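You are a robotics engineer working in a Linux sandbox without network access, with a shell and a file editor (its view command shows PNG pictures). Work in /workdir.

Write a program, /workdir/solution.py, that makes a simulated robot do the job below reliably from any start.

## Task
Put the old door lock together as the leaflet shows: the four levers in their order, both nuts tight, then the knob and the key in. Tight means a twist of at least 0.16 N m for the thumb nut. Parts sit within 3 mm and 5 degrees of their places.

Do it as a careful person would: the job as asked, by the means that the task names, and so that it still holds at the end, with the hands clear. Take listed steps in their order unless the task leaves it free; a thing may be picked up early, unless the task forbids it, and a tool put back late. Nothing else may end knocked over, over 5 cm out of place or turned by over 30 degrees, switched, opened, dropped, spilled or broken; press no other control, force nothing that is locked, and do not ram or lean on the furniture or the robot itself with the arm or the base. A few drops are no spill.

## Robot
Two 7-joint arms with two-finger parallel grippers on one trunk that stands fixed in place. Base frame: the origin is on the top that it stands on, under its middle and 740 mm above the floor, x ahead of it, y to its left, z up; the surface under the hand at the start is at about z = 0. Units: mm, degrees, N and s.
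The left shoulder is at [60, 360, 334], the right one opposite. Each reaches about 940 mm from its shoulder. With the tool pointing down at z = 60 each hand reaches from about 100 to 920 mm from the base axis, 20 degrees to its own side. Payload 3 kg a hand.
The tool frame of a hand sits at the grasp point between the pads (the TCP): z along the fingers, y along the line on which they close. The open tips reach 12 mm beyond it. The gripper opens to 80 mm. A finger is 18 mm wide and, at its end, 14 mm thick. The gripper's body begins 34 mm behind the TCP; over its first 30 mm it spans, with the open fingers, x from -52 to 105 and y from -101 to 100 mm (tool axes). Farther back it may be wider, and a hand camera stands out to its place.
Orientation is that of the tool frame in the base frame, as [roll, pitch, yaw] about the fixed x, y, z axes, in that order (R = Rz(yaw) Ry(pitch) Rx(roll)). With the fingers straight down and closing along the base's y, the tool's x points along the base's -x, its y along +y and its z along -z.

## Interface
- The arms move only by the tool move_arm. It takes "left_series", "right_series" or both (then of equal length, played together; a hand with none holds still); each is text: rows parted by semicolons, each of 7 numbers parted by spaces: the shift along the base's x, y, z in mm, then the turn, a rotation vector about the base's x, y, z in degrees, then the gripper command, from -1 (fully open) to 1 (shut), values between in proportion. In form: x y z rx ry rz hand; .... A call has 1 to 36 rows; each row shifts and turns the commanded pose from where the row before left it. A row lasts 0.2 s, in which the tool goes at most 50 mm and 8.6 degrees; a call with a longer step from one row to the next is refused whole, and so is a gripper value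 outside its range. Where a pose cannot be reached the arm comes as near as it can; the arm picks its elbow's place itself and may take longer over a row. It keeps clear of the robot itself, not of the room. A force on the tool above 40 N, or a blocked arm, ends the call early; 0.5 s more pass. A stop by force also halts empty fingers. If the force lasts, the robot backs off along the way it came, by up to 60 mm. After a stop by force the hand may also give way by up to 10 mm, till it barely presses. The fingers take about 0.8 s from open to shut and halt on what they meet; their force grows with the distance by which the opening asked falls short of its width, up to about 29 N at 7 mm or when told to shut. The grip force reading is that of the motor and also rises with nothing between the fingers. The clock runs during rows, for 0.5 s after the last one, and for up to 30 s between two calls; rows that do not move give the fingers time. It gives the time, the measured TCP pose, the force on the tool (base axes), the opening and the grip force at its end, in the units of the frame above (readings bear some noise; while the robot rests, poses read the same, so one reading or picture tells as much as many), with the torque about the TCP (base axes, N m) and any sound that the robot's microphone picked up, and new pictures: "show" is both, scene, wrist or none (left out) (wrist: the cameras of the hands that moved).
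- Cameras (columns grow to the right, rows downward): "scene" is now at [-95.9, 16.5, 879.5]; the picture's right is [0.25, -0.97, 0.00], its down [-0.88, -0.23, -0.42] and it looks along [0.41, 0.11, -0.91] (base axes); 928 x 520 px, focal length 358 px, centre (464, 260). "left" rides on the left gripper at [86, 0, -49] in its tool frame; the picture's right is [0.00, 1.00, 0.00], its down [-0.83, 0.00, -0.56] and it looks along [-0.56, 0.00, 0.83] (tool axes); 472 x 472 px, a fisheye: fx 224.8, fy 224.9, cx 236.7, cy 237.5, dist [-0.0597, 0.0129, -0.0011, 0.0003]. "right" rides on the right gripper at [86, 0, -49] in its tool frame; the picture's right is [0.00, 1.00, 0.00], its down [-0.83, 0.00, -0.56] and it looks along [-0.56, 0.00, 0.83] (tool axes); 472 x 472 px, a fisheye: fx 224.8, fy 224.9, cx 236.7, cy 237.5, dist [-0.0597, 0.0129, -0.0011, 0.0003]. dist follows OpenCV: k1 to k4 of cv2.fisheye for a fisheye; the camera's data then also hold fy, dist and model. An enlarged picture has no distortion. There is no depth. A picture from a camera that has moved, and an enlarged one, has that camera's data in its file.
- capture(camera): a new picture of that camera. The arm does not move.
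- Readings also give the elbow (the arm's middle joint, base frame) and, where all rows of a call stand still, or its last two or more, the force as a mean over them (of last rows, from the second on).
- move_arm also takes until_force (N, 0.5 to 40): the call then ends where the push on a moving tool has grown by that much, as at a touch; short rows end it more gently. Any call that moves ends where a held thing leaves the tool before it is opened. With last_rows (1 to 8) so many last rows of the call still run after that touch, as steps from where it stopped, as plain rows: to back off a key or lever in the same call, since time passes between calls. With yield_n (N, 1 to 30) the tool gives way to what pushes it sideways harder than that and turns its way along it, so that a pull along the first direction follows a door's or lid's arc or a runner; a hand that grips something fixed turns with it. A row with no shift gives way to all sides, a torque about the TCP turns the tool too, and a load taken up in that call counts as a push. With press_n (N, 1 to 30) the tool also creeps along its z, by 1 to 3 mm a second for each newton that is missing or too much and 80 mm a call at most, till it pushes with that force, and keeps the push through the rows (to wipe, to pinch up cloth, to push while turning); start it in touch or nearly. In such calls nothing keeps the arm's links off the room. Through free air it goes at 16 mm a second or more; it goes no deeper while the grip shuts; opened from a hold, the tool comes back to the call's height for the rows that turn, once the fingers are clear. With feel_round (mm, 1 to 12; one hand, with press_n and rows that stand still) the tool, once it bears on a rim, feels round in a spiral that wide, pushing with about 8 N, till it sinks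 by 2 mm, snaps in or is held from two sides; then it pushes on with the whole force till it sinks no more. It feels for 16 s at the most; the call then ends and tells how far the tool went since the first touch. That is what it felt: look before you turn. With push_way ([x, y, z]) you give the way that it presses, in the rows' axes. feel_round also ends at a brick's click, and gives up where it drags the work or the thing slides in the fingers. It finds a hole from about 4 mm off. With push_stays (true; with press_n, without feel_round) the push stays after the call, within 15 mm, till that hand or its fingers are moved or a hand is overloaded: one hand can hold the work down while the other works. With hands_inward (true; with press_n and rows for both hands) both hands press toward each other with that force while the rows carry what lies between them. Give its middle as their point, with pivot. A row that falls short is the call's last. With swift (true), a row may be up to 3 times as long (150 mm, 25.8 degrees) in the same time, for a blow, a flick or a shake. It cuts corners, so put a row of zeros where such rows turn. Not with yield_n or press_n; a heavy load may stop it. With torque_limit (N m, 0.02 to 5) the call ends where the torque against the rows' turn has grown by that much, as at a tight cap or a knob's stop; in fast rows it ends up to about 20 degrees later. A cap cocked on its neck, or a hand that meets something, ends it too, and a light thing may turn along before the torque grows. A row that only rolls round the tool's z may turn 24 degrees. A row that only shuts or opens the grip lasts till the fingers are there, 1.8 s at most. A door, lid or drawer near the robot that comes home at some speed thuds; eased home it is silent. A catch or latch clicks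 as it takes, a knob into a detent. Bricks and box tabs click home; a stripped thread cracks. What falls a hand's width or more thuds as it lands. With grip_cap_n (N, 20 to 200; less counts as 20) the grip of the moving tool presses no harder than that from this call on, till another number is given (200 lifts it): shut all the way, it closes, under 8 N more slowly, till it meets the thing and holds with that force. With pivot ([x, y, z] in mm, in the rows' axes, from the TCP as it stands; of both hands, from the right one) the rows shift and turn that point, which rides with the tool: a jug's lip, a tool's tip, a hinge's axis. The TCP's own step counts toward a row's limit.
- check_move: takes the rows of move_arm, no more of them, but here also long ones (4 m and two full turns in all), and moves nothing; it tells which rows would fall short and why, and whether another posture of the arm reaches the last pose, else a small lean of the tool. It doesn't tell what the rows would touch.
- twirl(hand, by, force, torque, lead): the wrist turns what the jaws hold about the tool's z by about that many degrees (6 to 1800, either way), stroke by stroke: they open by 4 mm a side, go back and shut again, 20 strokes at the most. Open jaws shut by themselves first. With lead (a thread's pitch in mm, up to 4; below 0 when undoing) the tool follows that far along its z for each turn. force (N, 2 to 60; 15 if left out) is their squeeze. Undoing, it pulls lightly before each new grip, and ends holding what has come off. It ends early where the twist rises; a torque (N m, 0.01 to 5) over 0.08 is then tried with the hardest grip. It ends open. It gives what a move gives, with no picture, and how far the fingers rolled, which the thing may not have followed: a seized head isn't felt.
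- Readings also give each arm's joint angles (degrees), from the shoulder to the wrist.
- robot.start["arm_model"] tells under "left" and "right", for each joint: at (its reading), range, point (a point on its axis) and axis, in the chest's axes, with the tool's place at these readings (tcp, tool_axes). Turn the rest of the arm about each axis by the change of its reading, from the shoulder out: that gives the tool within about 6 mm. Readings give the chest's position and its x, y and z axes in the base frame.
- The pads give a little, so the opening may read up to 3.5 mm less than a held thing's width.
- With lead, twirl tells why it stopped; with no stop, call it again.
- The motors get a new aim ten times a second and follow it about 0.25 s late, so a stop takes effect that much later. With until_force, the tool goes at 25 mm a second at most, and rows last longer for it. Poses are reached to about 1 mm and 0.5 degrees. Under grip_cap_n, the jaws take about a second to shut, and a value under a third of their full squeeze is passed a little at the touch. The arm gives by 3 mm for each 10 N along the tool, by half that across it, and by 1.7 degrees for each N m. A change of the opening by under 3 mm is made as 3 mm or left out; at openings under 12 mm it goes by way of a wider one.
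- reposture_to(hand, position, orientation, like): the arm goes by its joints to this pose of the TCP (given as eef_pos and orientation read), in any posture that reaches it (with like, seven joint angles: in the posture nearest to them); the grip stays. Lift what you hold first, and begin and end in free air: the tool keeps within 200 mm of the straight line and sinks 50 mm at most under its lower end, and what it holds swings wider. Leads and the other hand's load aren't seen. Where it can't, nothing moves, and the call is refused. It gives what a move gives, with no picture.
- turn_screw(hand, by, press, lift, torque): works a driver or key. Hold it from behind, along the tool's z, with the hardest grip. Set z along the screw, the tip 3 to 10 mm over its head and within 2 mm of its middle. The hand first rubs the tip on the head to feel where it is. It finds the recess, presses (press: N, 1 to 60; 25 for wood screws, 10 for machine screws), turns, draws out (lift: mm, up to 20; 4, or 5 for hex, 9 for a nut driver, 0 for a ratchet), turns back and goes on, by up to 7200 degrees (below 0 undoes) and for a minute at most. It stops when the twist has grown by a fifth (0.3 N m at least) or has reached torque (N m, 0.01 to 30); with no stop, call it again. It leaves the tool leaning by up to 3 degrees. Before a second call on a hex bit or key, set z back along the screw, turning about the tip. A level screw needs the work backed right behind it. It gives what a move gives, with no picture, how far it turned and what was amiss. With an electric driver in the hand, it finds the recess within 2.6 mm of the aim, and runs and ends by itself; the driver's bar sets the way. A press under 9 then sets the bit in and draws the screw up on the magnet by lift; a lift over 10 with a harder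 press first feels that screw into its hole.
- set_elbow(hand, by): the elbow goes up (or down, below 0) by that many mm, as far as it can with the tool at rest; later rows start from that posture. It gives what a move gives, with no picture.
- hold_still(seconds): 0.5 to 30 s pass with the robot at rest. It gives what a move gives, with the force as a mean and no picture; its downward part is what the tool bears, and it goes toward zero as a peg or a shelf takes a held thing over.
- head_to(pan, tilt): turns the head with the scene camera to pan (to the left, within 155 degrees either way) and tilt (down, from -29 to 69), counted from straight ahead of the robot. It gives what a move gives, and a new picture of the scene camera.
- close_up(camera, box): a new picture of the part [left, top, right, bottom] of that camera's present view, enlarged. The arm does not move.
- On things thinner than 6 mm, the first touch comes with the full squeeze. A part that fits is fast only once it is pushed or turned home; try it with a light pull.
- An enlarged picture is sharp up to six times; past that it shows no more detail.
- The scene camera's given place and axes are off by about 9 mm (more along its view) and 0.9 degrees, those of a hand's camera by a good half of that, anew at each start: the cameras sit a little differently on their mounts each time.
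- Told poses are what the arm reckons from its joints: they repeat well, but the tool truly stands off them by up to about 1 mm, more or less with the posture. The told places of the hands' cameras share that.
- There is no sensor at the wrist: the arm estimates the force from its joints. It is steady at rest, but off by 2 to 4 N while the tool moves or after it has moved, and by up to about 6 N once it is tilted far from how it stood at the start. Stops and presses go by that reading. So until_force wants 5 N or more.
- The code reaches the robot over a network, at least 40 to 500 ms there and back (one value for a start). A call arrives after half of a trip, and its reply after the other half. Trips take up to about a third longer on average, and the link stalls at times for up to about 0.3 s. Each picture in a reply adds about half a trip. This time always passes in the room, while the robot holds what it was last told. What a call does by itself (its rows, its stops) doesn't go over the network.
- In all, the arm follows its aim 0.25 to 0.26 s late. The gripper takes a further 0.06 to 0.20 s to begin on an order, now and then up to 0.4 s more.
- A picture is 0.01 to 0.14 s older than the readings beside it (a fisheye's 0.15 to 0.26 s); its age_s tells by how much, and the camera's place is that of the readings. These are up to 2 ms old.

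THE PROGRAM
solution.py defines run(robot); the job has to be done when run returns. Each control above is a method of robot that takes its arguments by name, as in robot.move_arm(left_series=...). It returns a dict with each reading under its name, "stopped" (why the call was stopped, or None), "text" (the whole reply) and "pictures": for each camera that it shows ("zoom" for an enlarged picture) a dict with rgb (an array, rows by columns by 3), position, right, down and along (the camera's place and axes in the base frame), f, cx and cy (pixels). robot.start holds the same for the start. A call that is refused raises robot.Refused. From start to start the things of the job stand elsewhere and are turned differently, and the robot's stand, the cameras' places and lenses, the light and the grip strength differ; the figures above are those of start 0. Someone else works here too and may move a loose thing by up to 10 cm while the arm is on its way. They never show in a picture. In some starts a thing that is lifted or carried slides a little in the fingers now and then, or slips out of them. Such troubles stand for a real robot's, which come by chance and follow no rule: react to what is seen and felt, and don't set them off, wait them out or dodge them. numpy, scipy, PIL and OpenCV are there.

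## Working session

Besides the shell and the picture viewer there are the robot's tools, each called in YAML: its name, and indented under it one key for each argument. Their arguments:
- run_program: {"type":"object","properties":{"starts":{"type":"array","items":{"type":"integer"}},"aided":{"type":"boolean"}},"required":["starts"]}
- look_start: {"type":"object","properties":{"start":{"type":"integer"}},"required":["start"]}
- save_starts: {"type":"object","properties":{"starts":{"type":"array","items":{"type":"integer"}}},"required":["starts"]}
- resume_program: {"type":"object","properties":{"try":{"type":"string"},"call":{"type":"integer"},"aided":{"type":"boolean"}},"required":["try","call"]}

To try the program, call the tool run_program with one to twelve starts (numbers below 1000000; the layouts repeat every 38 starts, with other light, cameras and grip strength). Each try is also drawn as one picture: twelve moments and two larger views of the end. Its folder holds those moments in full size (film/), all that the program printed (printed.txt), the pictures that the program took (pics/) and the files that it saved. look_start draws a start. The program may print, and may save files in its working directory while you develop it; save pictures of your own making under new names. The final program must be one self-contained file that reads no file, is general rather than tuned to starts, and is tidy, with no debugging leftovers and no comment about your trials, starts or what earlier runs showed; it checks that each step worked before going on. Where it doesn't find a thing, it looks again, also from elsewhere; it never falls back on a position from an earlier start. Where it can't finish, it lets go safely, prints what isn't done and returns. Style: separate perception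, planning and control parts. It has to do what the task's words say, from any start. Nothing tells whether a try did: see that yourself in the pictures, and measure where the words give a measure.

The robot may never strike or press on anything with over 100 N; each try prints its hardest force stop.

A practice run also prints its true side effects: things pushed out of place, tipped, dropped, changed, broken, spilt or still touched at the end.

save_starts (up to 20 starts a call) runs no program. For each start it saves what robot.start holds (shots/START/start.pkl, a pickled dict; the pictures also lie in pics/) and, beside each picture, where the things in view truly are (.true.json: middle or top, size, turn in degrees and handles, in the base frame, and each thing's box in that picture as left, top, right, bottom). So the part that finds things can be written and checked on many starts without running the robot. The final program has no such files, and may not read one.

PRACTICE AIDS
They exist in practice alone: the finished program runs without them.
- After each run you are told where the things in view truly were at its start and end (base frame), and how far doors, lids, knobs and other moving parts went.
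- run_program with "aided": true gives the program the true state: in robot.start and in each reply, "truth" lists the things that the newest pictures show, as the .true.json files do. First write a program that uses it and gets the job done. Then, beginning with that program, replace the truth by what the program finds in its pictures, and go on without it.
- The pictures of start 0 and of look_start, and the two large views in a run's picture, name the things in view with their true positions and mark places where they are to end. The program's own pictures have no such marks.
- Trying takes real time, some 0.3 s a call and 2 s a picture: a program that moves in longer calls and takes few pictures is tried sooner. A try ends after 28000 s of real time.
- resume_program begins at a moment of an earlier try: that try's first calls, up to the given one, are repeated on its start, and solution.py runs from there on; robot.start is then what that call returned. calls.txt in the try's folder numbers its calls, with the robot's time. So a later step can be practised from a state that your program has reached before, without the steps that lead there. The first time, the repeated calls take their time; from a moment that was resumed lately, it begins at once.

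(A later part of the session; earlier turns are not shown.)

```bash
cd /workdir && ls && wc -l src/* && cat sm.sh lg.sh && ./sm.sh 038 | cut -c1-200 | head -80
```

```text
build.py
c1.py
c2.py
c3.py
c4.py
c5.py
c6.py
c7.py
c8.py
devfit.py
devtail.py
dv.py
ed.py
exp.py
exp_measure.py
kin.py
lg.sh
m1.py
m2.py
m3.py
m4.py
m5.py
mont.py
off.py
pics
resume.py
rp.sh
runs
shots
show.py
sm.sh
solution.py
src
start0
sv.py
t1.py
t2.py
t3.py
t4.py
tab.py
tr.py
why.py
xlib.py
   131 src/a_head.py
   140 src/b_geo.py
   309 src/c_parts.py
   159 src/d2_scene.py
   475 src/d_see.py
   445 src/e_plan.py
   118 src/f_ctl.py
   553 src/g_job.py
  2330 total
#!/bin/bash
# sm.sh RUN: troubles of every start of a run
for d in $(ls -d runs/$1_start* | sort -V); do echo "--- $d $(tail -1 $d/log.txt | cut -c1-30)"; grep -E 'TROUBLE|SLIP|Traceback|Error|in the way|\] felt|then (table|hand)' $d/log.txt | grep -v 'SLIP' | sed -E 's/ v([0-9]+) [0-9]+s\]/ v\1]/; s/ +/ /g; s/(then \w+).*/\1/; s/TROUBLE/!/' | cut -c1-${2:-90} | tr '\n' ';' | cut -c1-${3:-900}; echo; done
#!/bin/bash
# lg.sh RUN [from-pattern]: compact log
f=$(ls -d runs/$1* | head -1)/log.txt
sed -n "/${2:-.}/,\$p" $f | grep -v -E 'force on the tool changed|approach 22|settled|= hover' | sed -E 's/ +/ /g; s/\[ /[/g; s/ ([0-9]+)s\]/]/' | cut -c1-${3:-170}
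--- runs/038_start0 [604 v198 3592s] ===== end
[271 v99] felt [ 0.91 1.65 1.25 -0.73 -0.06 0.17] [0.9, -0.6, 2.3];[316 v113] then table;[321 v115] ! the latch slipped out of the fingers;[480 v167] felt [ 2.1 0.33 16.84 0.48 0.16 0.38] [-6.0, 1.1, 

--- runs/038_start2 [562 v191 3314s] ===== end
[168 v63] felt [ 0.73 0.65 0.33 -0.64 0.01 0.24] [3.8, 0.8, 0.9];[225 v83] in the way latch;[230 v84] ! the latch is no longer where it was;[235 v86] in the way latch;[249 v91] then table;[279 v102] f

--- runs/038_start3 [520 v178 2409s] ===== end
[180 v72] felt [1. 0.14 3.71 0.33 0.14 0.16] [0.7, -1.1, 0.3];[267 v101] felt [-0.08 0.9 1.71 -0.59 -0.3 -0.83] [0.7, 0.2, 1.5];[312 v115] then table;[338 v122] then hand;[344 v124] ! the latch is no 

--- runs/038_start5 [124 v50 404s] candidate black

--- runs/038_start6 [111 v48 415s] candidate follo

--- runs/038_start19 [107 v48 467s] flat? 0.68 0.72

--- runs/038_start21 [650 v229 3455s] ===== end
[197 v89] in the way latch;[209 v92] then table;[249 v103] felt [ 0.23 0.82 4.44 0.3 -1.41 1.36] [-6.0, 4.1, 8.7];[278 v112] felt [-0.37 1.01 2.67 -0.34 0.22 -0.15] [0.5, 0.6, 2.1];[298 v119] then tab

--- runs/038_start22 [515 v167 2288s] ===== end
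[173 v72] felt [-0.36 1.77 7.2 -0.15 0.34 -0.23] [0.8, -0.6, 2.0];[277 v103] ! the follower slipped out of the fingers;[298 v110] then table;[322 v117] then table;[324 v117] ! the follower slipped out
```

```bash
cd /workdir && cat src/g_job.py
```

```text
class Lookout:
    """Brings the hands and their cameras about and keeps the scene up to date."""
    STATIONS = ((300, 570, 450), (320, 170, 450)), ((480, 650, 430), (470, 370, 480), (180, 90, 420))

    def __init__(self, body, scene, planner):
        self.body, self.scene, self.planner = body, scene, planner

    def travel(self, hand, tool, posture):
        """Brings a hand to a pose in free air, in about that posture."""
        if other_hand(hand) not in self.body.loads:
            self.park(other_hand(hand))
        with self.planner.attempt(hand, tool):
            (posture,), (reached,) = self.body.arms[hand].solve(tool[None], posture)
            if not reached:
                raise NoWay(f'the {hand} arm does not reach there')
            self._follow_route(hand, tool, posture)

    def park(self, hand):
        tool, posture = self.planner.parks[hand]
        if norm(self.body.tool(hand)[:3, 3] - tool[:3, 3]) > 10:
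            self._follow_route(hand, tool, posture)

    def _follow_route(self, hand, tool, posture):
        for stop in self.planner.route(hand, posture)[:-1]:
            self.body.swing(hand, self.body.arms[hand].chain(stop)[0][0], stop)
        self.body.swing(hand, tool, posture)

    def survey(self, stations):
        """Views of the table from stations (x, how far aside, z), with each hand on its own side."""
        views = []
        for hand, station in itertools.product(HANDS, stations):
            self.travel(hand, *self.planner.station(hand, *station))
            x, y = station[0], self.body.tool(hand)[1, 3]
            views.append(self.body.look(hand, raised(rectangle(x - 380, x + 400, y - 500, y + 500), 0), 0))
            for x0, y0 in itertools.product((x - 350, x + 10), (y - 400, y - 20)):
                views.append(self.body.look(hand, raised(rectangle(x0, x0 + 400, y0, y0 + 420), 0), 0))
        return views

    def views_of(self, point, reach, distance, slants, earlier=(), **options):
        """Views of all within reach of a point, each from another side."""
        views = []
        for slant in slants:
            for _ in range(4):
                with contextlib.suppress(NoWay):
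                    hand, tool, posture = self.planner.viewpoint(point, distance, [*earlier, *views], slant, **options)
                    self.travel(hand, tool, posture)
                    views.append(self.body.look(hand, point, reach))
                    break
        return views

    def view_of_pads(self, hand):
        self.body.set_opening(hand, 0)
        view = self.body.look(hand, carry(self.body.tool(hand), SHUT_PADS.corners), 12)
        self.body.set_opening(hand, FULL_OPENING)
        return view

    def explore(self):
        """Finds the table, the leaflet and the case, corrects the cameras, and looks for all the rest."""
        scene, views = self.scene, []
        for hand in HANDS:
            self.body.rise(hand, max(420 - self.body.tool(hand)[2, 3], 0))
        for stations in self.STATIONS:
            if scene['leaflet'].pose is None or scene['case'].pose is None:
                views += self.survey(stations)
                scene.table = table_extent(views, [scene['robot']])
                log('table', scene.table)  #dev
                if self.discover(scene['leaflet'], views, scene.table):
                    scene.end_table_behind_leaflet()
                    self.discover(scene['case'], views, scene.table)
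        if scene['case'].pose is None:
            raise Trouble('the leaflet or the lock case is not found')
        scene.calibrate([view for hand in HANDS for view in self.views_of(
            scene['case'].middle, 105, 250, (10, 35, 35, 35, 25), hands=[hand], turned=True)],
            [self.view_of_pads(hand) for hand in HANDS])
        mark('calibrated')  #dev
        for thing in [scene['leaflet']] + scene.missing():
            self.discover(thing, views, scene.table)
        mark('explored')  #dev

    def discover(self, thing, views, area):
        """Searches the views for a thing and looks closely at the likely places; tells whether it is found."""
        tried = []
        for found in self.scene.candidates(thing, views, area):
            for score, pose in sorted(found, key=lambda item: -item[0])[:3]:
                middle = carry(pose, thing.shape.middle)
                log('candidate', thing.name, score, pose)  #dev
                if score > LIKELY and all(norm(middle - place) > 25 for place in tried):
                    tried.append(middle)
                    self.scene.put(thing, pose)
                    if not thing.kind.loose or self.inspect(thing):
                        return True
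        thing.pose = None
        return False

    def inspect(self, thing):
        """Looks closely at a thing from two sides; tells whether it is there."""
        reach = thing.shape.radius + 18
        views = self.views_of(thing.middle, reach, max(220, 2 * reach), (20, 30))
        thing.inspected = bool(views) and self.scene.refine(thing, views) > SEEN
        return thing.inspected

    def locate(self, thing):
        """Makes sure where a thing is: near its last place, or anywhere; tells whether it is found."""
        if thing.pose is not None:
            if thing.inspected or (thing.corners[:, 2].min() < 45 and self.inspect(thing)):
                return True
            place, thing.pose = thing.middle * [1, 1, 0], None
            if self.discover(thing, self.views_of(place, 170, 330, (10, 25)), area_round(place, 190)):
                return True
        return any(self.discover(thing, self.survey(stations), self.scene.table) for stations in self.STATIONS)

    def confirm(self, hand, thing):
        """Checks from where a hand is that a thing has not moved by much, and notes just where it is."""
        view = self.body.look(hand, thing.corners, 10)
        height, tilt = (0.02, 0.02) if thing.kind.rested(thing.pose) is not thing.pose else (0.5, 1.0)
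        pose = self.scene.track(thing, [view], shift(*thing.middle), (3, 3, height, tilt, tilt, 4),
                                ((4, 4, 0, 0, 0, 5), 0.8))
        thing.inspected = pose is not None and np.max(norm(carry(pose, thing.shape.corners) - thing.corners)) < 6
        if thing.inspected:
            thing.pose = pose
        return thing.inspected

    def regard(self, hand, views=()):
        """Measures how a held thing sits in the fingers. The key, seen on edge, needs a view from the side."""
        thing = self.body.loads[hand][0]
        if thing is self.scene['key'] and all(view.camera.hand == hand for view in views):
            return
        views = views or [self.body.look(hand, thing.corners, 8)]
        pose = self.scene.track(thing, views, self.body.tool(hand), (2, 0.5, 2, 1, 6, 2), ((2, 0, 2, 0, 5, 3), 0.6),
                                ((8, 0, 8, 0, 20, 10), 1.6), ((16, 0, 16, 0, 70, 0), 4.0))
        thing.pose = self.scene.right_way_round(thing, thing.pose if pose is None else pose, views)
        self.body.bear(hand, thing)

    def side_views(self, hand):
        """The other hand's view of a held key or knob, whose lower end the holding hand sees badly."""
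        thing, tool = self.body.loads[hand][0], self.body.tool(hand)
        views = self.views_of(thing.middle, 45, 260, [55], hands=[other_hand(hand)],
                              along=thing.pose[:3, 1] if thing is self.scene['key'] else None)
        for view in views:
            view.blinds.append((gripper_shape(round(self.body.opening(hand))), tool))
        return views

    def sight_lock(self, views):
        """Measures where the lock is as a hand sees it in the posture that it has now; tells whether it shows."""
        offset = self.scene.lock_offset(views)
        self.scene.put(self.scene['case'], offset @ self.scene['case'].pose)
        return not np.array_equal(offset, np.eye(4))

    def sight_lock_past(self, hold):
        """The same from beside the lock, for a hand whose load would hide it from above."""
        for tool in self.planner.lookouts_past(hold):
            self.travel(hold.hand, tool, hold.posture)
            if self.sight_lock([self.body.look(hold.hand, self.scene['case'].corners, 6)]):
                break

    def place_is_free(self, hand, thing, pose):
        """Whether bare wood shows where a held thing is to be laid."""
        spots = carry(pose, thinned(thing.shape.cloud, 60))[:, None] * [1, 1, 0] + lattice((-15, 15), (-15, 15), [0])
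        spots = spots.reshape(-1, 3)
        view = self.body.look(hand, spots, 10)
        spots = spots[view.shows(spots, [thing])]
        odd = spots[view.look_up(view.colours['wood'], view.project(spots)[0]) < 0.2]
        log('place', len(odd), len(spots))  #dev
        if len(odd) > 0.08 * len(spots):
            self.scene.cluttered = np.concatenate([self.scene.cluttered, odd])
        return len(odd) <= 0.08 * len(spots)


class Handler:
    """Takes things, hands them over, lays them down and lets go of them."""

    def __init__(self, lookout):
        self.lookout, self.body, self.scene, self.planner = lookout, lookout.body, lookout.scene, lookout.planner

    def take(self, thing, hold, spare):
        """Grips a thing by a hold, having looked at it twice on the way in."""
        hand, opening = hold.hand, np.clip(hold.width + 2 * spare, 12, FULL_OPENING)
        self.lookout.travel(hand, thing.pose @ hold.grip @ shift(z=-STANDOFF), hold.posture)
        self.body.set_opening(hand, opening)
        for gap in (22, 0):
            with self.planner.attempt(hand, self.body.tool(hand)):
                if not self.lookout.confirm(hand, thing):
                    raise Trouble(f'the {thing.name} is no longer where it was')
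            goal = thing.pose @ hold.grip @ shift(z=-gap)
            if not gap:
                self.body.settle(hand, goal @ shift(z=-20), np.zeros(3), 0.5)
            touched = self.body.feel_to(hand, goal, 4.5 if gap else 2.5)
            log('approach', gap, touched, step_between(goal, self.body.tool(hand)))  #dev
            with self.planner.attempt(hand, goal):
                if norm(self.body.tool(hand)[:3, 3] - goal[:3, 3]) > 2.5:
                    raise Trouble(f'the fingers do not get to the {thing.name}')
        if not touched and is_shallow(thing, hold):
            self.body.feel_to(hand, shift(z=-2.5) @ goal, 0.8, 5)
            log('deeper', step_between(goal, self.body.tool(hand)))  #dev
        self.body.set_opening(hand, 0)
        thing.inspected = False
        log('gap', self.body.opening(hand), hold.width)  #dev
        with self.planner.attempt(hand, goal):
            if not max(hold.width - 4.5, 0.8) < self.body.opening(hand) < hold.width + 2:
                self.body.set_opening(hand, opening)
                raise Trouble(f'the fingers did not close on the {thing.name} as they should')
        for neighbour in self.scene.neighbours(thing, 4):
            neighbour.inspected = False
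        thing.pose = self.body.tool(hand) @ inverse(hold.grip)
        self.body.bear(hand, thing)

    def pinch(self, tool, hold, spare):
        """Shuts and opens the fingers at a tool pose, which brings what is between them to their middle."""
        self.lookout.travel(hold.hand, tool @ shift(z=-STANDOFF), hold.posture)
        self.body.set_opening(hold.hand, hold.width + 2 * spare)
        if not self.body.feel_to(hold.hand, tool):
            self.body.set_opening(hold.hand, 0)
            self.body.set_opening(hold.hand, hold.width + 2 * spare)
        self.body.glide(hold.hand, tool @ shift(z=-STANDOFF), 15)

    def lift(self, hand):
        thing = self.body.loads[hand][0]
        self.draw_back(hand, np.clip(self.scene.ceiling - thing.corners[:, 2].min(), 30, STANDOFF))
        self.lookout.regard(hand)

    def draw_back(self, hand, height):
        self.body.glide(hand, shift(*self.planner.way_up(hand, height)) @ self.body.tool(hand), 15)

    def hold(self, hand):
        """The hold that a hand has now."""
        return Hold(hand, self.body.loads[hand][1], self.body.opening(hand) + 1, 0.0)

    def release(self, hand, spare):
        thing = self.body.loads.pop(hand)[0]
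        self.body.set_opening(hand, np.clip(self.body.opening(hand) + 1 + 2 * spare, 12, FULL_OPENING))
        return thing

    def hand_over(self, give, take):
        thing = self.body.loads[give.hand][0]
        self.lookout.travel(give.hand, give.pose @ give.grip, give.posture)
        self.lookout.regard(give.hand)
        self.take(thing, take, TABLE_SPARE)
        self.release(give.hand, 2 * TABLE_SPARE)
        self.body.glide(give.hand, self.body.tool(give.hand) @ shift(z=-STANDOFF), 15)
        self.lookout.park(give.hand)
        self.lookout.regard(take.hand)

    def lay_down(self, hold):
        """Lays a held thing on the table; tells whether it did, or found the place taken."""
        hand, thing = hold.hand, self.body.loads[hold.hand][0]
        self.lookout.travel(hand, shift(z=STANDOFF) @ hold.pose @ hold.grip, hold.posture)
        if not self.lookout.place_is_free(hand, thing, hold.pose):
            return False
        self.lookout.regard(hand)
        self.body.feel_to(hand, shift(z=3) @ hold.pose @ self.body.loads[hand][1])
        self.set_down(hand, 11)
        return True

    def set_down(self, hand, depth):
        """Lowers a held thing till it touches something, lets go and draws back."""
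        touched = self.body.feel_to(hand, shift(z=-depth) @ self.body.tool(hand), 1.5, 5)
        log('set down', touched, self.body.loads[hand][0].pose)  #dev
        self.release(hand, TABLE_SPARE).inspected = False
        self.body.rise(hand, STANDOFF)

    def recover(self):
        """Frees the hands after something went wrong: what they hold is laid down, and they draw back."""
        for hand in HANDS:
            with contextlib.suppress(Trouble):
                if hand not in self.body.loads and self.body.commands[hand] == 1:
                    self.body.set_opening(hand, max(self.body.gaps.get(hand, 0) + 4, 12))
                if self.body.tool(hand)[2, 3] < 110:
                    self.draw_back(hand, min(120 - self.body.tool(hand)[2, 3], STANDOFF))
                elif len(self.body.loads) == 1 and hand not in self.body.loads:
                    self.body.glide(hand, self.body.tool(hand) @ shift(z=-30))
        for hand, (thing, _) in list(self.body.loads.items()):
            with contextlib.suppress(Trouble):
                for _ in range(3):
                    if self.lay_down(self.planner.plan(thing, [self.hold(hand)], least=-2).hold):
                        break
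            with contextlib.suppress(Trouble):
                while hand in self.body.loads:
                    height = thing.corners[:, 2].min()
                    touched = self.body.feel_to(hand, shift(z=-np.clip(height + 3, 3, 150)) @ self.body.tool(hand))
                    if touched or not 0 < thing.corners[:, 2].min() < height - 20:
                        self.set_down(hand, 1)


# ---------------------------------------------------------------------------------------------
# The job
# ---------------------------------------------------------------------------------------------

# A step of the leaflet. seat: the part's pose on its base; entry: how high over the seat it first meets the lock;
# drop: how high over the seat it is let go; home: under which height it can no longer rest on anything else;
# focus: its points that have to meet the lock, the main one first.
Step = namedtuple('Step', 'name base seat entry drop home focus')

STEPS = (
    Step('dead bolt', 'case', shift(-38, PIVOT[1], FLOOR), 18, 0, 4, [(38, 0, 0), (-40, 0, 0)]),
    *(Step(f'{material} lever', 'case', shift(-19, PIVOT[1], FLOOR + BOLT_PLATE + k * LEVER_PLATE),
           14.4 - k * LEVER_PLATE, max(5.8 - k * LEVER_PLATE, 3), max(9 - k * LEVER_PLATE, 4.8),
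           [(19, 0, 0), (-20, 0, 0)])
      for k, (material, _) in enumerate(LEVERS)),
    Step('follower', 'case', shift(*KNOB_WAY, FLOOR), 3.4, 0, 1.7, [(0, 0, 0), (0, 15, 10), (0, -15, 10)]),
    Step('latch', 'case', shift(-16.5, LATCH_WAY, FLOOR), 18, 0, 3, [(-20, 0, 0), (-60, 0, 0), (60, 0, 0)]),
    Step('cover', 'case', shift(z=RIM), STUD_TOP - RIM, 0, 1.6, [(0, 0, 0), *raised(np.array(STUDS), 0)]),
    *(Step(f'{which} nut', 'case', shift(*stud, COVER_TOP), STUD_TOP - COVER_TOP, 4.3, 7.3, [(0, 0, 0), (0, 0, 15)])
      for which, stud in zip(('first', 'second'), STUDS)),
    Step('knob', 'follower', shift(z=5.5), 14.8, 0, 7, [(0, 0, 0), (0, 0, 20)]),
    Step('key', 'cover', shift(*KEY_WAY, FLOOR - RIM), 21, 0, 3.2, [(0, 0, 0), (-12, 0, 19), (0, 0, 66)]),
)


class Job:
    def __init__(self, robot):
        self.body = Body(robot)
        self.scene = Scene([arm.shoulder for arm in self.body.arms.values()])
        self.planner = Planner(self.body, self.scene)
        self.lookout = Lookout(self.body, self.scene, self.planner)
        self.handler = Handler(self.lookout)
        self.to_do = list(STEPS)
        watch(self)  #dev

    def run(self):
        try:
            self.lookout.explore()
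            while self.to_do:
                mark(self.to_do[0].name)  #dev
                if self.to_do[0].name == 'cover':
                    self.review(('black lever', 'follower'))
                self.do(self.to_do[0])
                self.to_do.pop(0)
        except Trouble as trouble:
            print(f'Stopped, because {trouble}. Not done: {", ".join(step.name for step in self.to_do)}.')
        self.handler.recover()
        for hand in HANDS:
            with contextlib.suppress(Trouble):
                self.lookout.park(hand)

    def do(self, step):
        """Brings a part to its seat, trying again where something goes wrong."""
        thing, reason = self.scene[step.name], 'it could not be gripped as needed'
        for _ in range(10):
            try:
                if self.advance(step):
                    self.scene.lock.append(thing)
                    return
            except Lost:
                raise
            except Trouble as trouble:
                log('TROUBLE', trouble)  #dev
                reason, thing.inspected = trouble, False
                self.handler.recover()
        raise Trouble(f'the {thing.name} does not come to its place ({reason})')

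    def advance(self, step):
        """Does the next thing that a step needs; tells whether its part then sits in its place."""
        thing = self.scene[step.name]
        self.find(thing)
        if 'nut' in step.name and self.lies_within(step, 7, 8):
            hand = self.tighten(step)
        elif self.lies_within(step, 6, 8) and self.check(step):
            return True
        else:
            hand = self.move(thing, step)
        if hand is None:
            return False
        return self.check(step, hand) or (thing.name == 'key' and self.straighten(step))

    def review(self, names):
        """Looks again at parts that later ones may have nudged, and puts them right if need be."""
        for step in STEPS:
            if step.name in names and not self.check(step):
                self.scene.lock.remove(self.scene[step.name])
                self.do(step)

    def find(self, thing):
        """Locates a thing; if it does not show, things that lie on others are laid aside first."""
        while not self.lookout.locate(thing):
            on_top = [other for other in self.scene.others(*self.scene.lock)
                      if other.name in ('dead bolt', 'latch', 'cover') and other.corners[:, 2].max() > 26]
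            if not on_top:
                raise Lost(f'the {thing.name} is not found')
            self.find(on_top[0])
            self.move(on_top[0])

    def seats(self, step):
        """The poses in which a part counts as in its place."""
        return self.scene[step.base].pose @ step.seat @ self.scene[step.name].kind.twins

    def seat(self, step):
        """The one of these poses that is turned most nearly as the part is."""
        seats = self.seats(step)
        return seats[turn_between(seats, self.scene[step.name].pose).argmin()]

    def lies_within(self, step, distance, angle):
        """Whether a part is thought to be that near to its seat."""
        thing, seat = self.scene[step.name], self.seat(step)
        miss = step_between(seat @ shift(*thing.shape.middle), thing.pose @ shift(*thing.shape.middle))
        log('sits?', step.name, miss)  #dev
        return norm(miss[:3]) < distance and norm(miss[3:5] if 'nut' in step.name else miss[3:]) < angle

    def move(self, thing, step=None):
        """Takes a thing and brings it to its seat, or else a step nearer to it; with no step it is laid aside.
        Gives the hand, if it let go of the thing at its seat."""
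        seats = shift(z=step.drop) @ self.seats(step) if step else None
        slant = 4 if 'nut' in thing.name else 50
        takes, spare = self.planner.takes(thing)
        in_the_way = self.scene.burdens(thing) or ([] if takes else self.scene.neighbours(thing, 60))
        if in_the_way and (step or self.scene.burdens(thing)):
            log('in the way', in_the_way[0].name)  #dev
            self.find(in_the_way[0])
            self.move(in_the_way[0])
            return None
        if not takes:
            raise Trouble(f'there is no way to grip the {thing.name}')
        plan = self.planner.plan(thing, takes, seats, slant)
        hold = plan.hold.before
        log('plan', thing.name, plan.where, hold.hand, hold.grip, hold.cost, plan.hold.cost, hold.posture, plan.hold.posture)  #dev
        self.handler.take(thing, hold, spare)
        self.handler.lift(hand := hold.hand)
        for _ in range(4):
            plan = self.planner.plan(thing, [self.handler.hold(hand)], seats, slant + 3, least=-1)
            log('then', plan.where, plan.hold.grip, plan.hold.pose)  #dev
            if plan.where == 'seat':
                if self.insert(step, plan.hold):
                    return hand
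            elif plan.where == 'hand':
                self.handler.hand_over(plan.hold, plan.then)
                hand = plan.then.hand
            elif self.handler.lay_down(plan.hold):
                return None
        raise Trouble(f'there is no place for the {thing.name}')

    def pictures(self, step, hand):
        """A view of a part and the whole lock, and a close one of where they meet."""
        thing, focus = self.scene[step.name], np.array(step.focus, float)
        meeting = np.concatenate([carry(thing.pose, focus), carry(shift(z=step.entry) @ self.seat(step), focus[:1])])
        return [self.body.look(hand, np.concatenate([thing.corners, self.scene['case'].corners]), 4),
                self.body.look(hand, meeting, 16)]

    def aim(self, step, hand):
        """The tool pose that brings a held part to its seat, by what the hand's camera sees now."""
        views = self.pictures(step, hand)
        if step.name != 'cover':
            self.lookout.sight_lock(views)
        self.lookout.regard(hand, views + (self.lookout.side_views(hand) if step.name in ('knob', 'key') else []))
        if step.base == 'follower':
            follower = self.scene['follower']
            follower.pose = fit(self.scene.socket, follower.pose, views[1:], [self.scene[step.name]],
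                                (0.6, 0.6, 0.2, 0.1, 0.1, 3), 0.8)
        thing, grip = self.body.loads[hand]
        seat = self.seat(step)
        if 'nut' in step.name:
            seat = seat @ yaw(heading(inverse(seat) @ thing.pose))
        return seat @ grip

    def insert(self, step, hold):
        """Lowers a held part into its seat and lets go; tells whether it did, or found it held otherwise."""
        hand, thing, body = hold.hand, self.scene[step.name], self.body
        if step.name == 'cover':
            self.lookout.sight_lock_past(hold)
        self.lookout.travel(hand, shift(z=STANDOFF) @ hold.pose @ hold.grip, hold.posture)
        goal = self.aim(step, hand)
        if turn_between(goal, body.tool(hand)) > 20:
            return False
        body.feel_to(hand, shift(z=step.entry + 9) @ goal)
        for _ in range(5):
            goal = self.aim(step, hand)
            point = carry(inverse(body.loads[hand][1]), np.array(step.focus[0], float))
            log('aim', step_between(body.tool(hand), goal), 'grip', body.loads[hand][1])  #dev
            body.settle(hand, shift(z=step.entry + 2.5) @ goal, point, 0.3)
            log('settled', step_between(body.tool(hand), goal))  #dev
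            mark('hover ' + step.name)  #dev
            if self.press_home(step, hand, goal):
                break
            body.rise(hand, goal[2, 3] + step.entry + 9 - body.tool(hand)[2, 3])
        else:
            raise Trouble(f'the {thing.name} does not go in')
        if 'nut' in step.name:
            self.screw_down(step, hand)
        else:
            self.handler.release(hand, SEAT_SPARE)
        thing.pose = self.seat(step)
        body.rise(hand, 45)
        return True

    def press_home(self, step, hand, goal):
        """Feels the held part down to its seat; tells whether it got there."""
        def is_home():
            return self.body.tool(hand)[2, 3] - goal[2, 3] < step.home

        self.body.feel_to(hand, shift(z=step.drop - 0.8) @ goal, 1.5)
        log('press', step_between(goal, self.body.tool(hand)), self.body.state[hand + '_contact_force'])  #dev
        if not is_home():
            self.body.feel_round(hand, 3, 8)
            log('felt', step_between(goal, self.body.tool(hand)), self.body.state[hand + '_contact_force'])  #dev
        return is_home()

    def tighten(self, step):
        """Grips a nut that is on its stud already and screws it down; gives the hand."""
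        nut = self.scene[step.name]
        holds = self.planner.holds(nut, nut.pose[None], self.planner.offers(nut), TABLE_SPARE, slant=10)[0]
        if not holds:
            raise Trouble(f'there is no way to grip the {nut.name}')
        self.handler.take(nut, holds[0], TABLE_SPARE)
        self.screw_down(step, holds[0].hand)
        self.body.rise(holds[0].hand, 45)
        return holds[0].hand

    def screw_down(self, step, hand):
        """Turns a nut down its stud till it is tight; where the fingers slide on it, a lesser twist has to show."""
        for by, torque in ((720, 0.25),) * 5 + ((90, 0.21), (90, 0.18)):
            if self.body.twirl(hand, by, torque, THREAD_PITCH):
                return
            deep = shift(*carry(self.seat(step), (FINGER_TIP + 4) * Z)) @ yaw(heading(self.body.tool(hand))) @ roll(180)
            self.body.feel_to(hand, deep, 2)
        raise Trouble(f'the {step.name} does not get tight')

    def straighten(self, step):
        """Stands a key upright that leans in the keyhole, by pinching its ring both ways; tells whether it sits."""
        key = self.scene[step.name]
        key.pose = self.seat(step)
        for across in (Y, X, Y):
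            offers = [offer for offer in self.planner.offers(key)
                      if offer.grip[2, 3] > 60 and abs(offer.grip[:3, 1] @ across) > 0.9]
            for hold in self.planner.holds(key, key.pose[None], offers, 9, slant=20)[0][:1]:
                self.handler.pinch(key.pose @ hold.grip, hold, 9)
        return self.check(step)

    def is_seated(self, step, hand):
        """Whether a hand's camera shows a part in its place."""
        thing, believed = self.scene[step.name], self.scene[step.name].pose
        views = self.pictures(step, hand)
        if thing is not self.scene['cover']:
            self.lookout.sight_lock(views)
        seat = thing.pose = self.seat(step)
        pose = self.scene.track(thing, views, shift(*thing.middle), (1.5, 1.5, 1.5, 3, 3, 3),
                                ((2, 2, 3, 0, 0, 3), 0.8), ((2, 2, 0, 6, 6, 0), 0.8))
        thing.pose = believed if pose is None else pose
        return pose is not None and self.lies_within(step, 2.4, 4)

    def check(self, step, hand=None):
        """Whether a part sits in its place, seen by the hand that brought it or else from other sides."""
        thing, views = self.scene[step.name], []
        along = self.seat(step)[:3, 1] if step.name == 'key' else None
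        if hand and along is None and self.is_seated(step, hand):
            return True
        for slant in (20, 30) if along is None else (50, 40):
            views += self.lookout.views_of(thing.middle, 60, 230, [slant], views, along=along)
            if views and self.is_seated(step, views[-1].camera.hand):
                return True
        thing.inspected = False
        return False


def run(robot):
    Job(robot).run()
```

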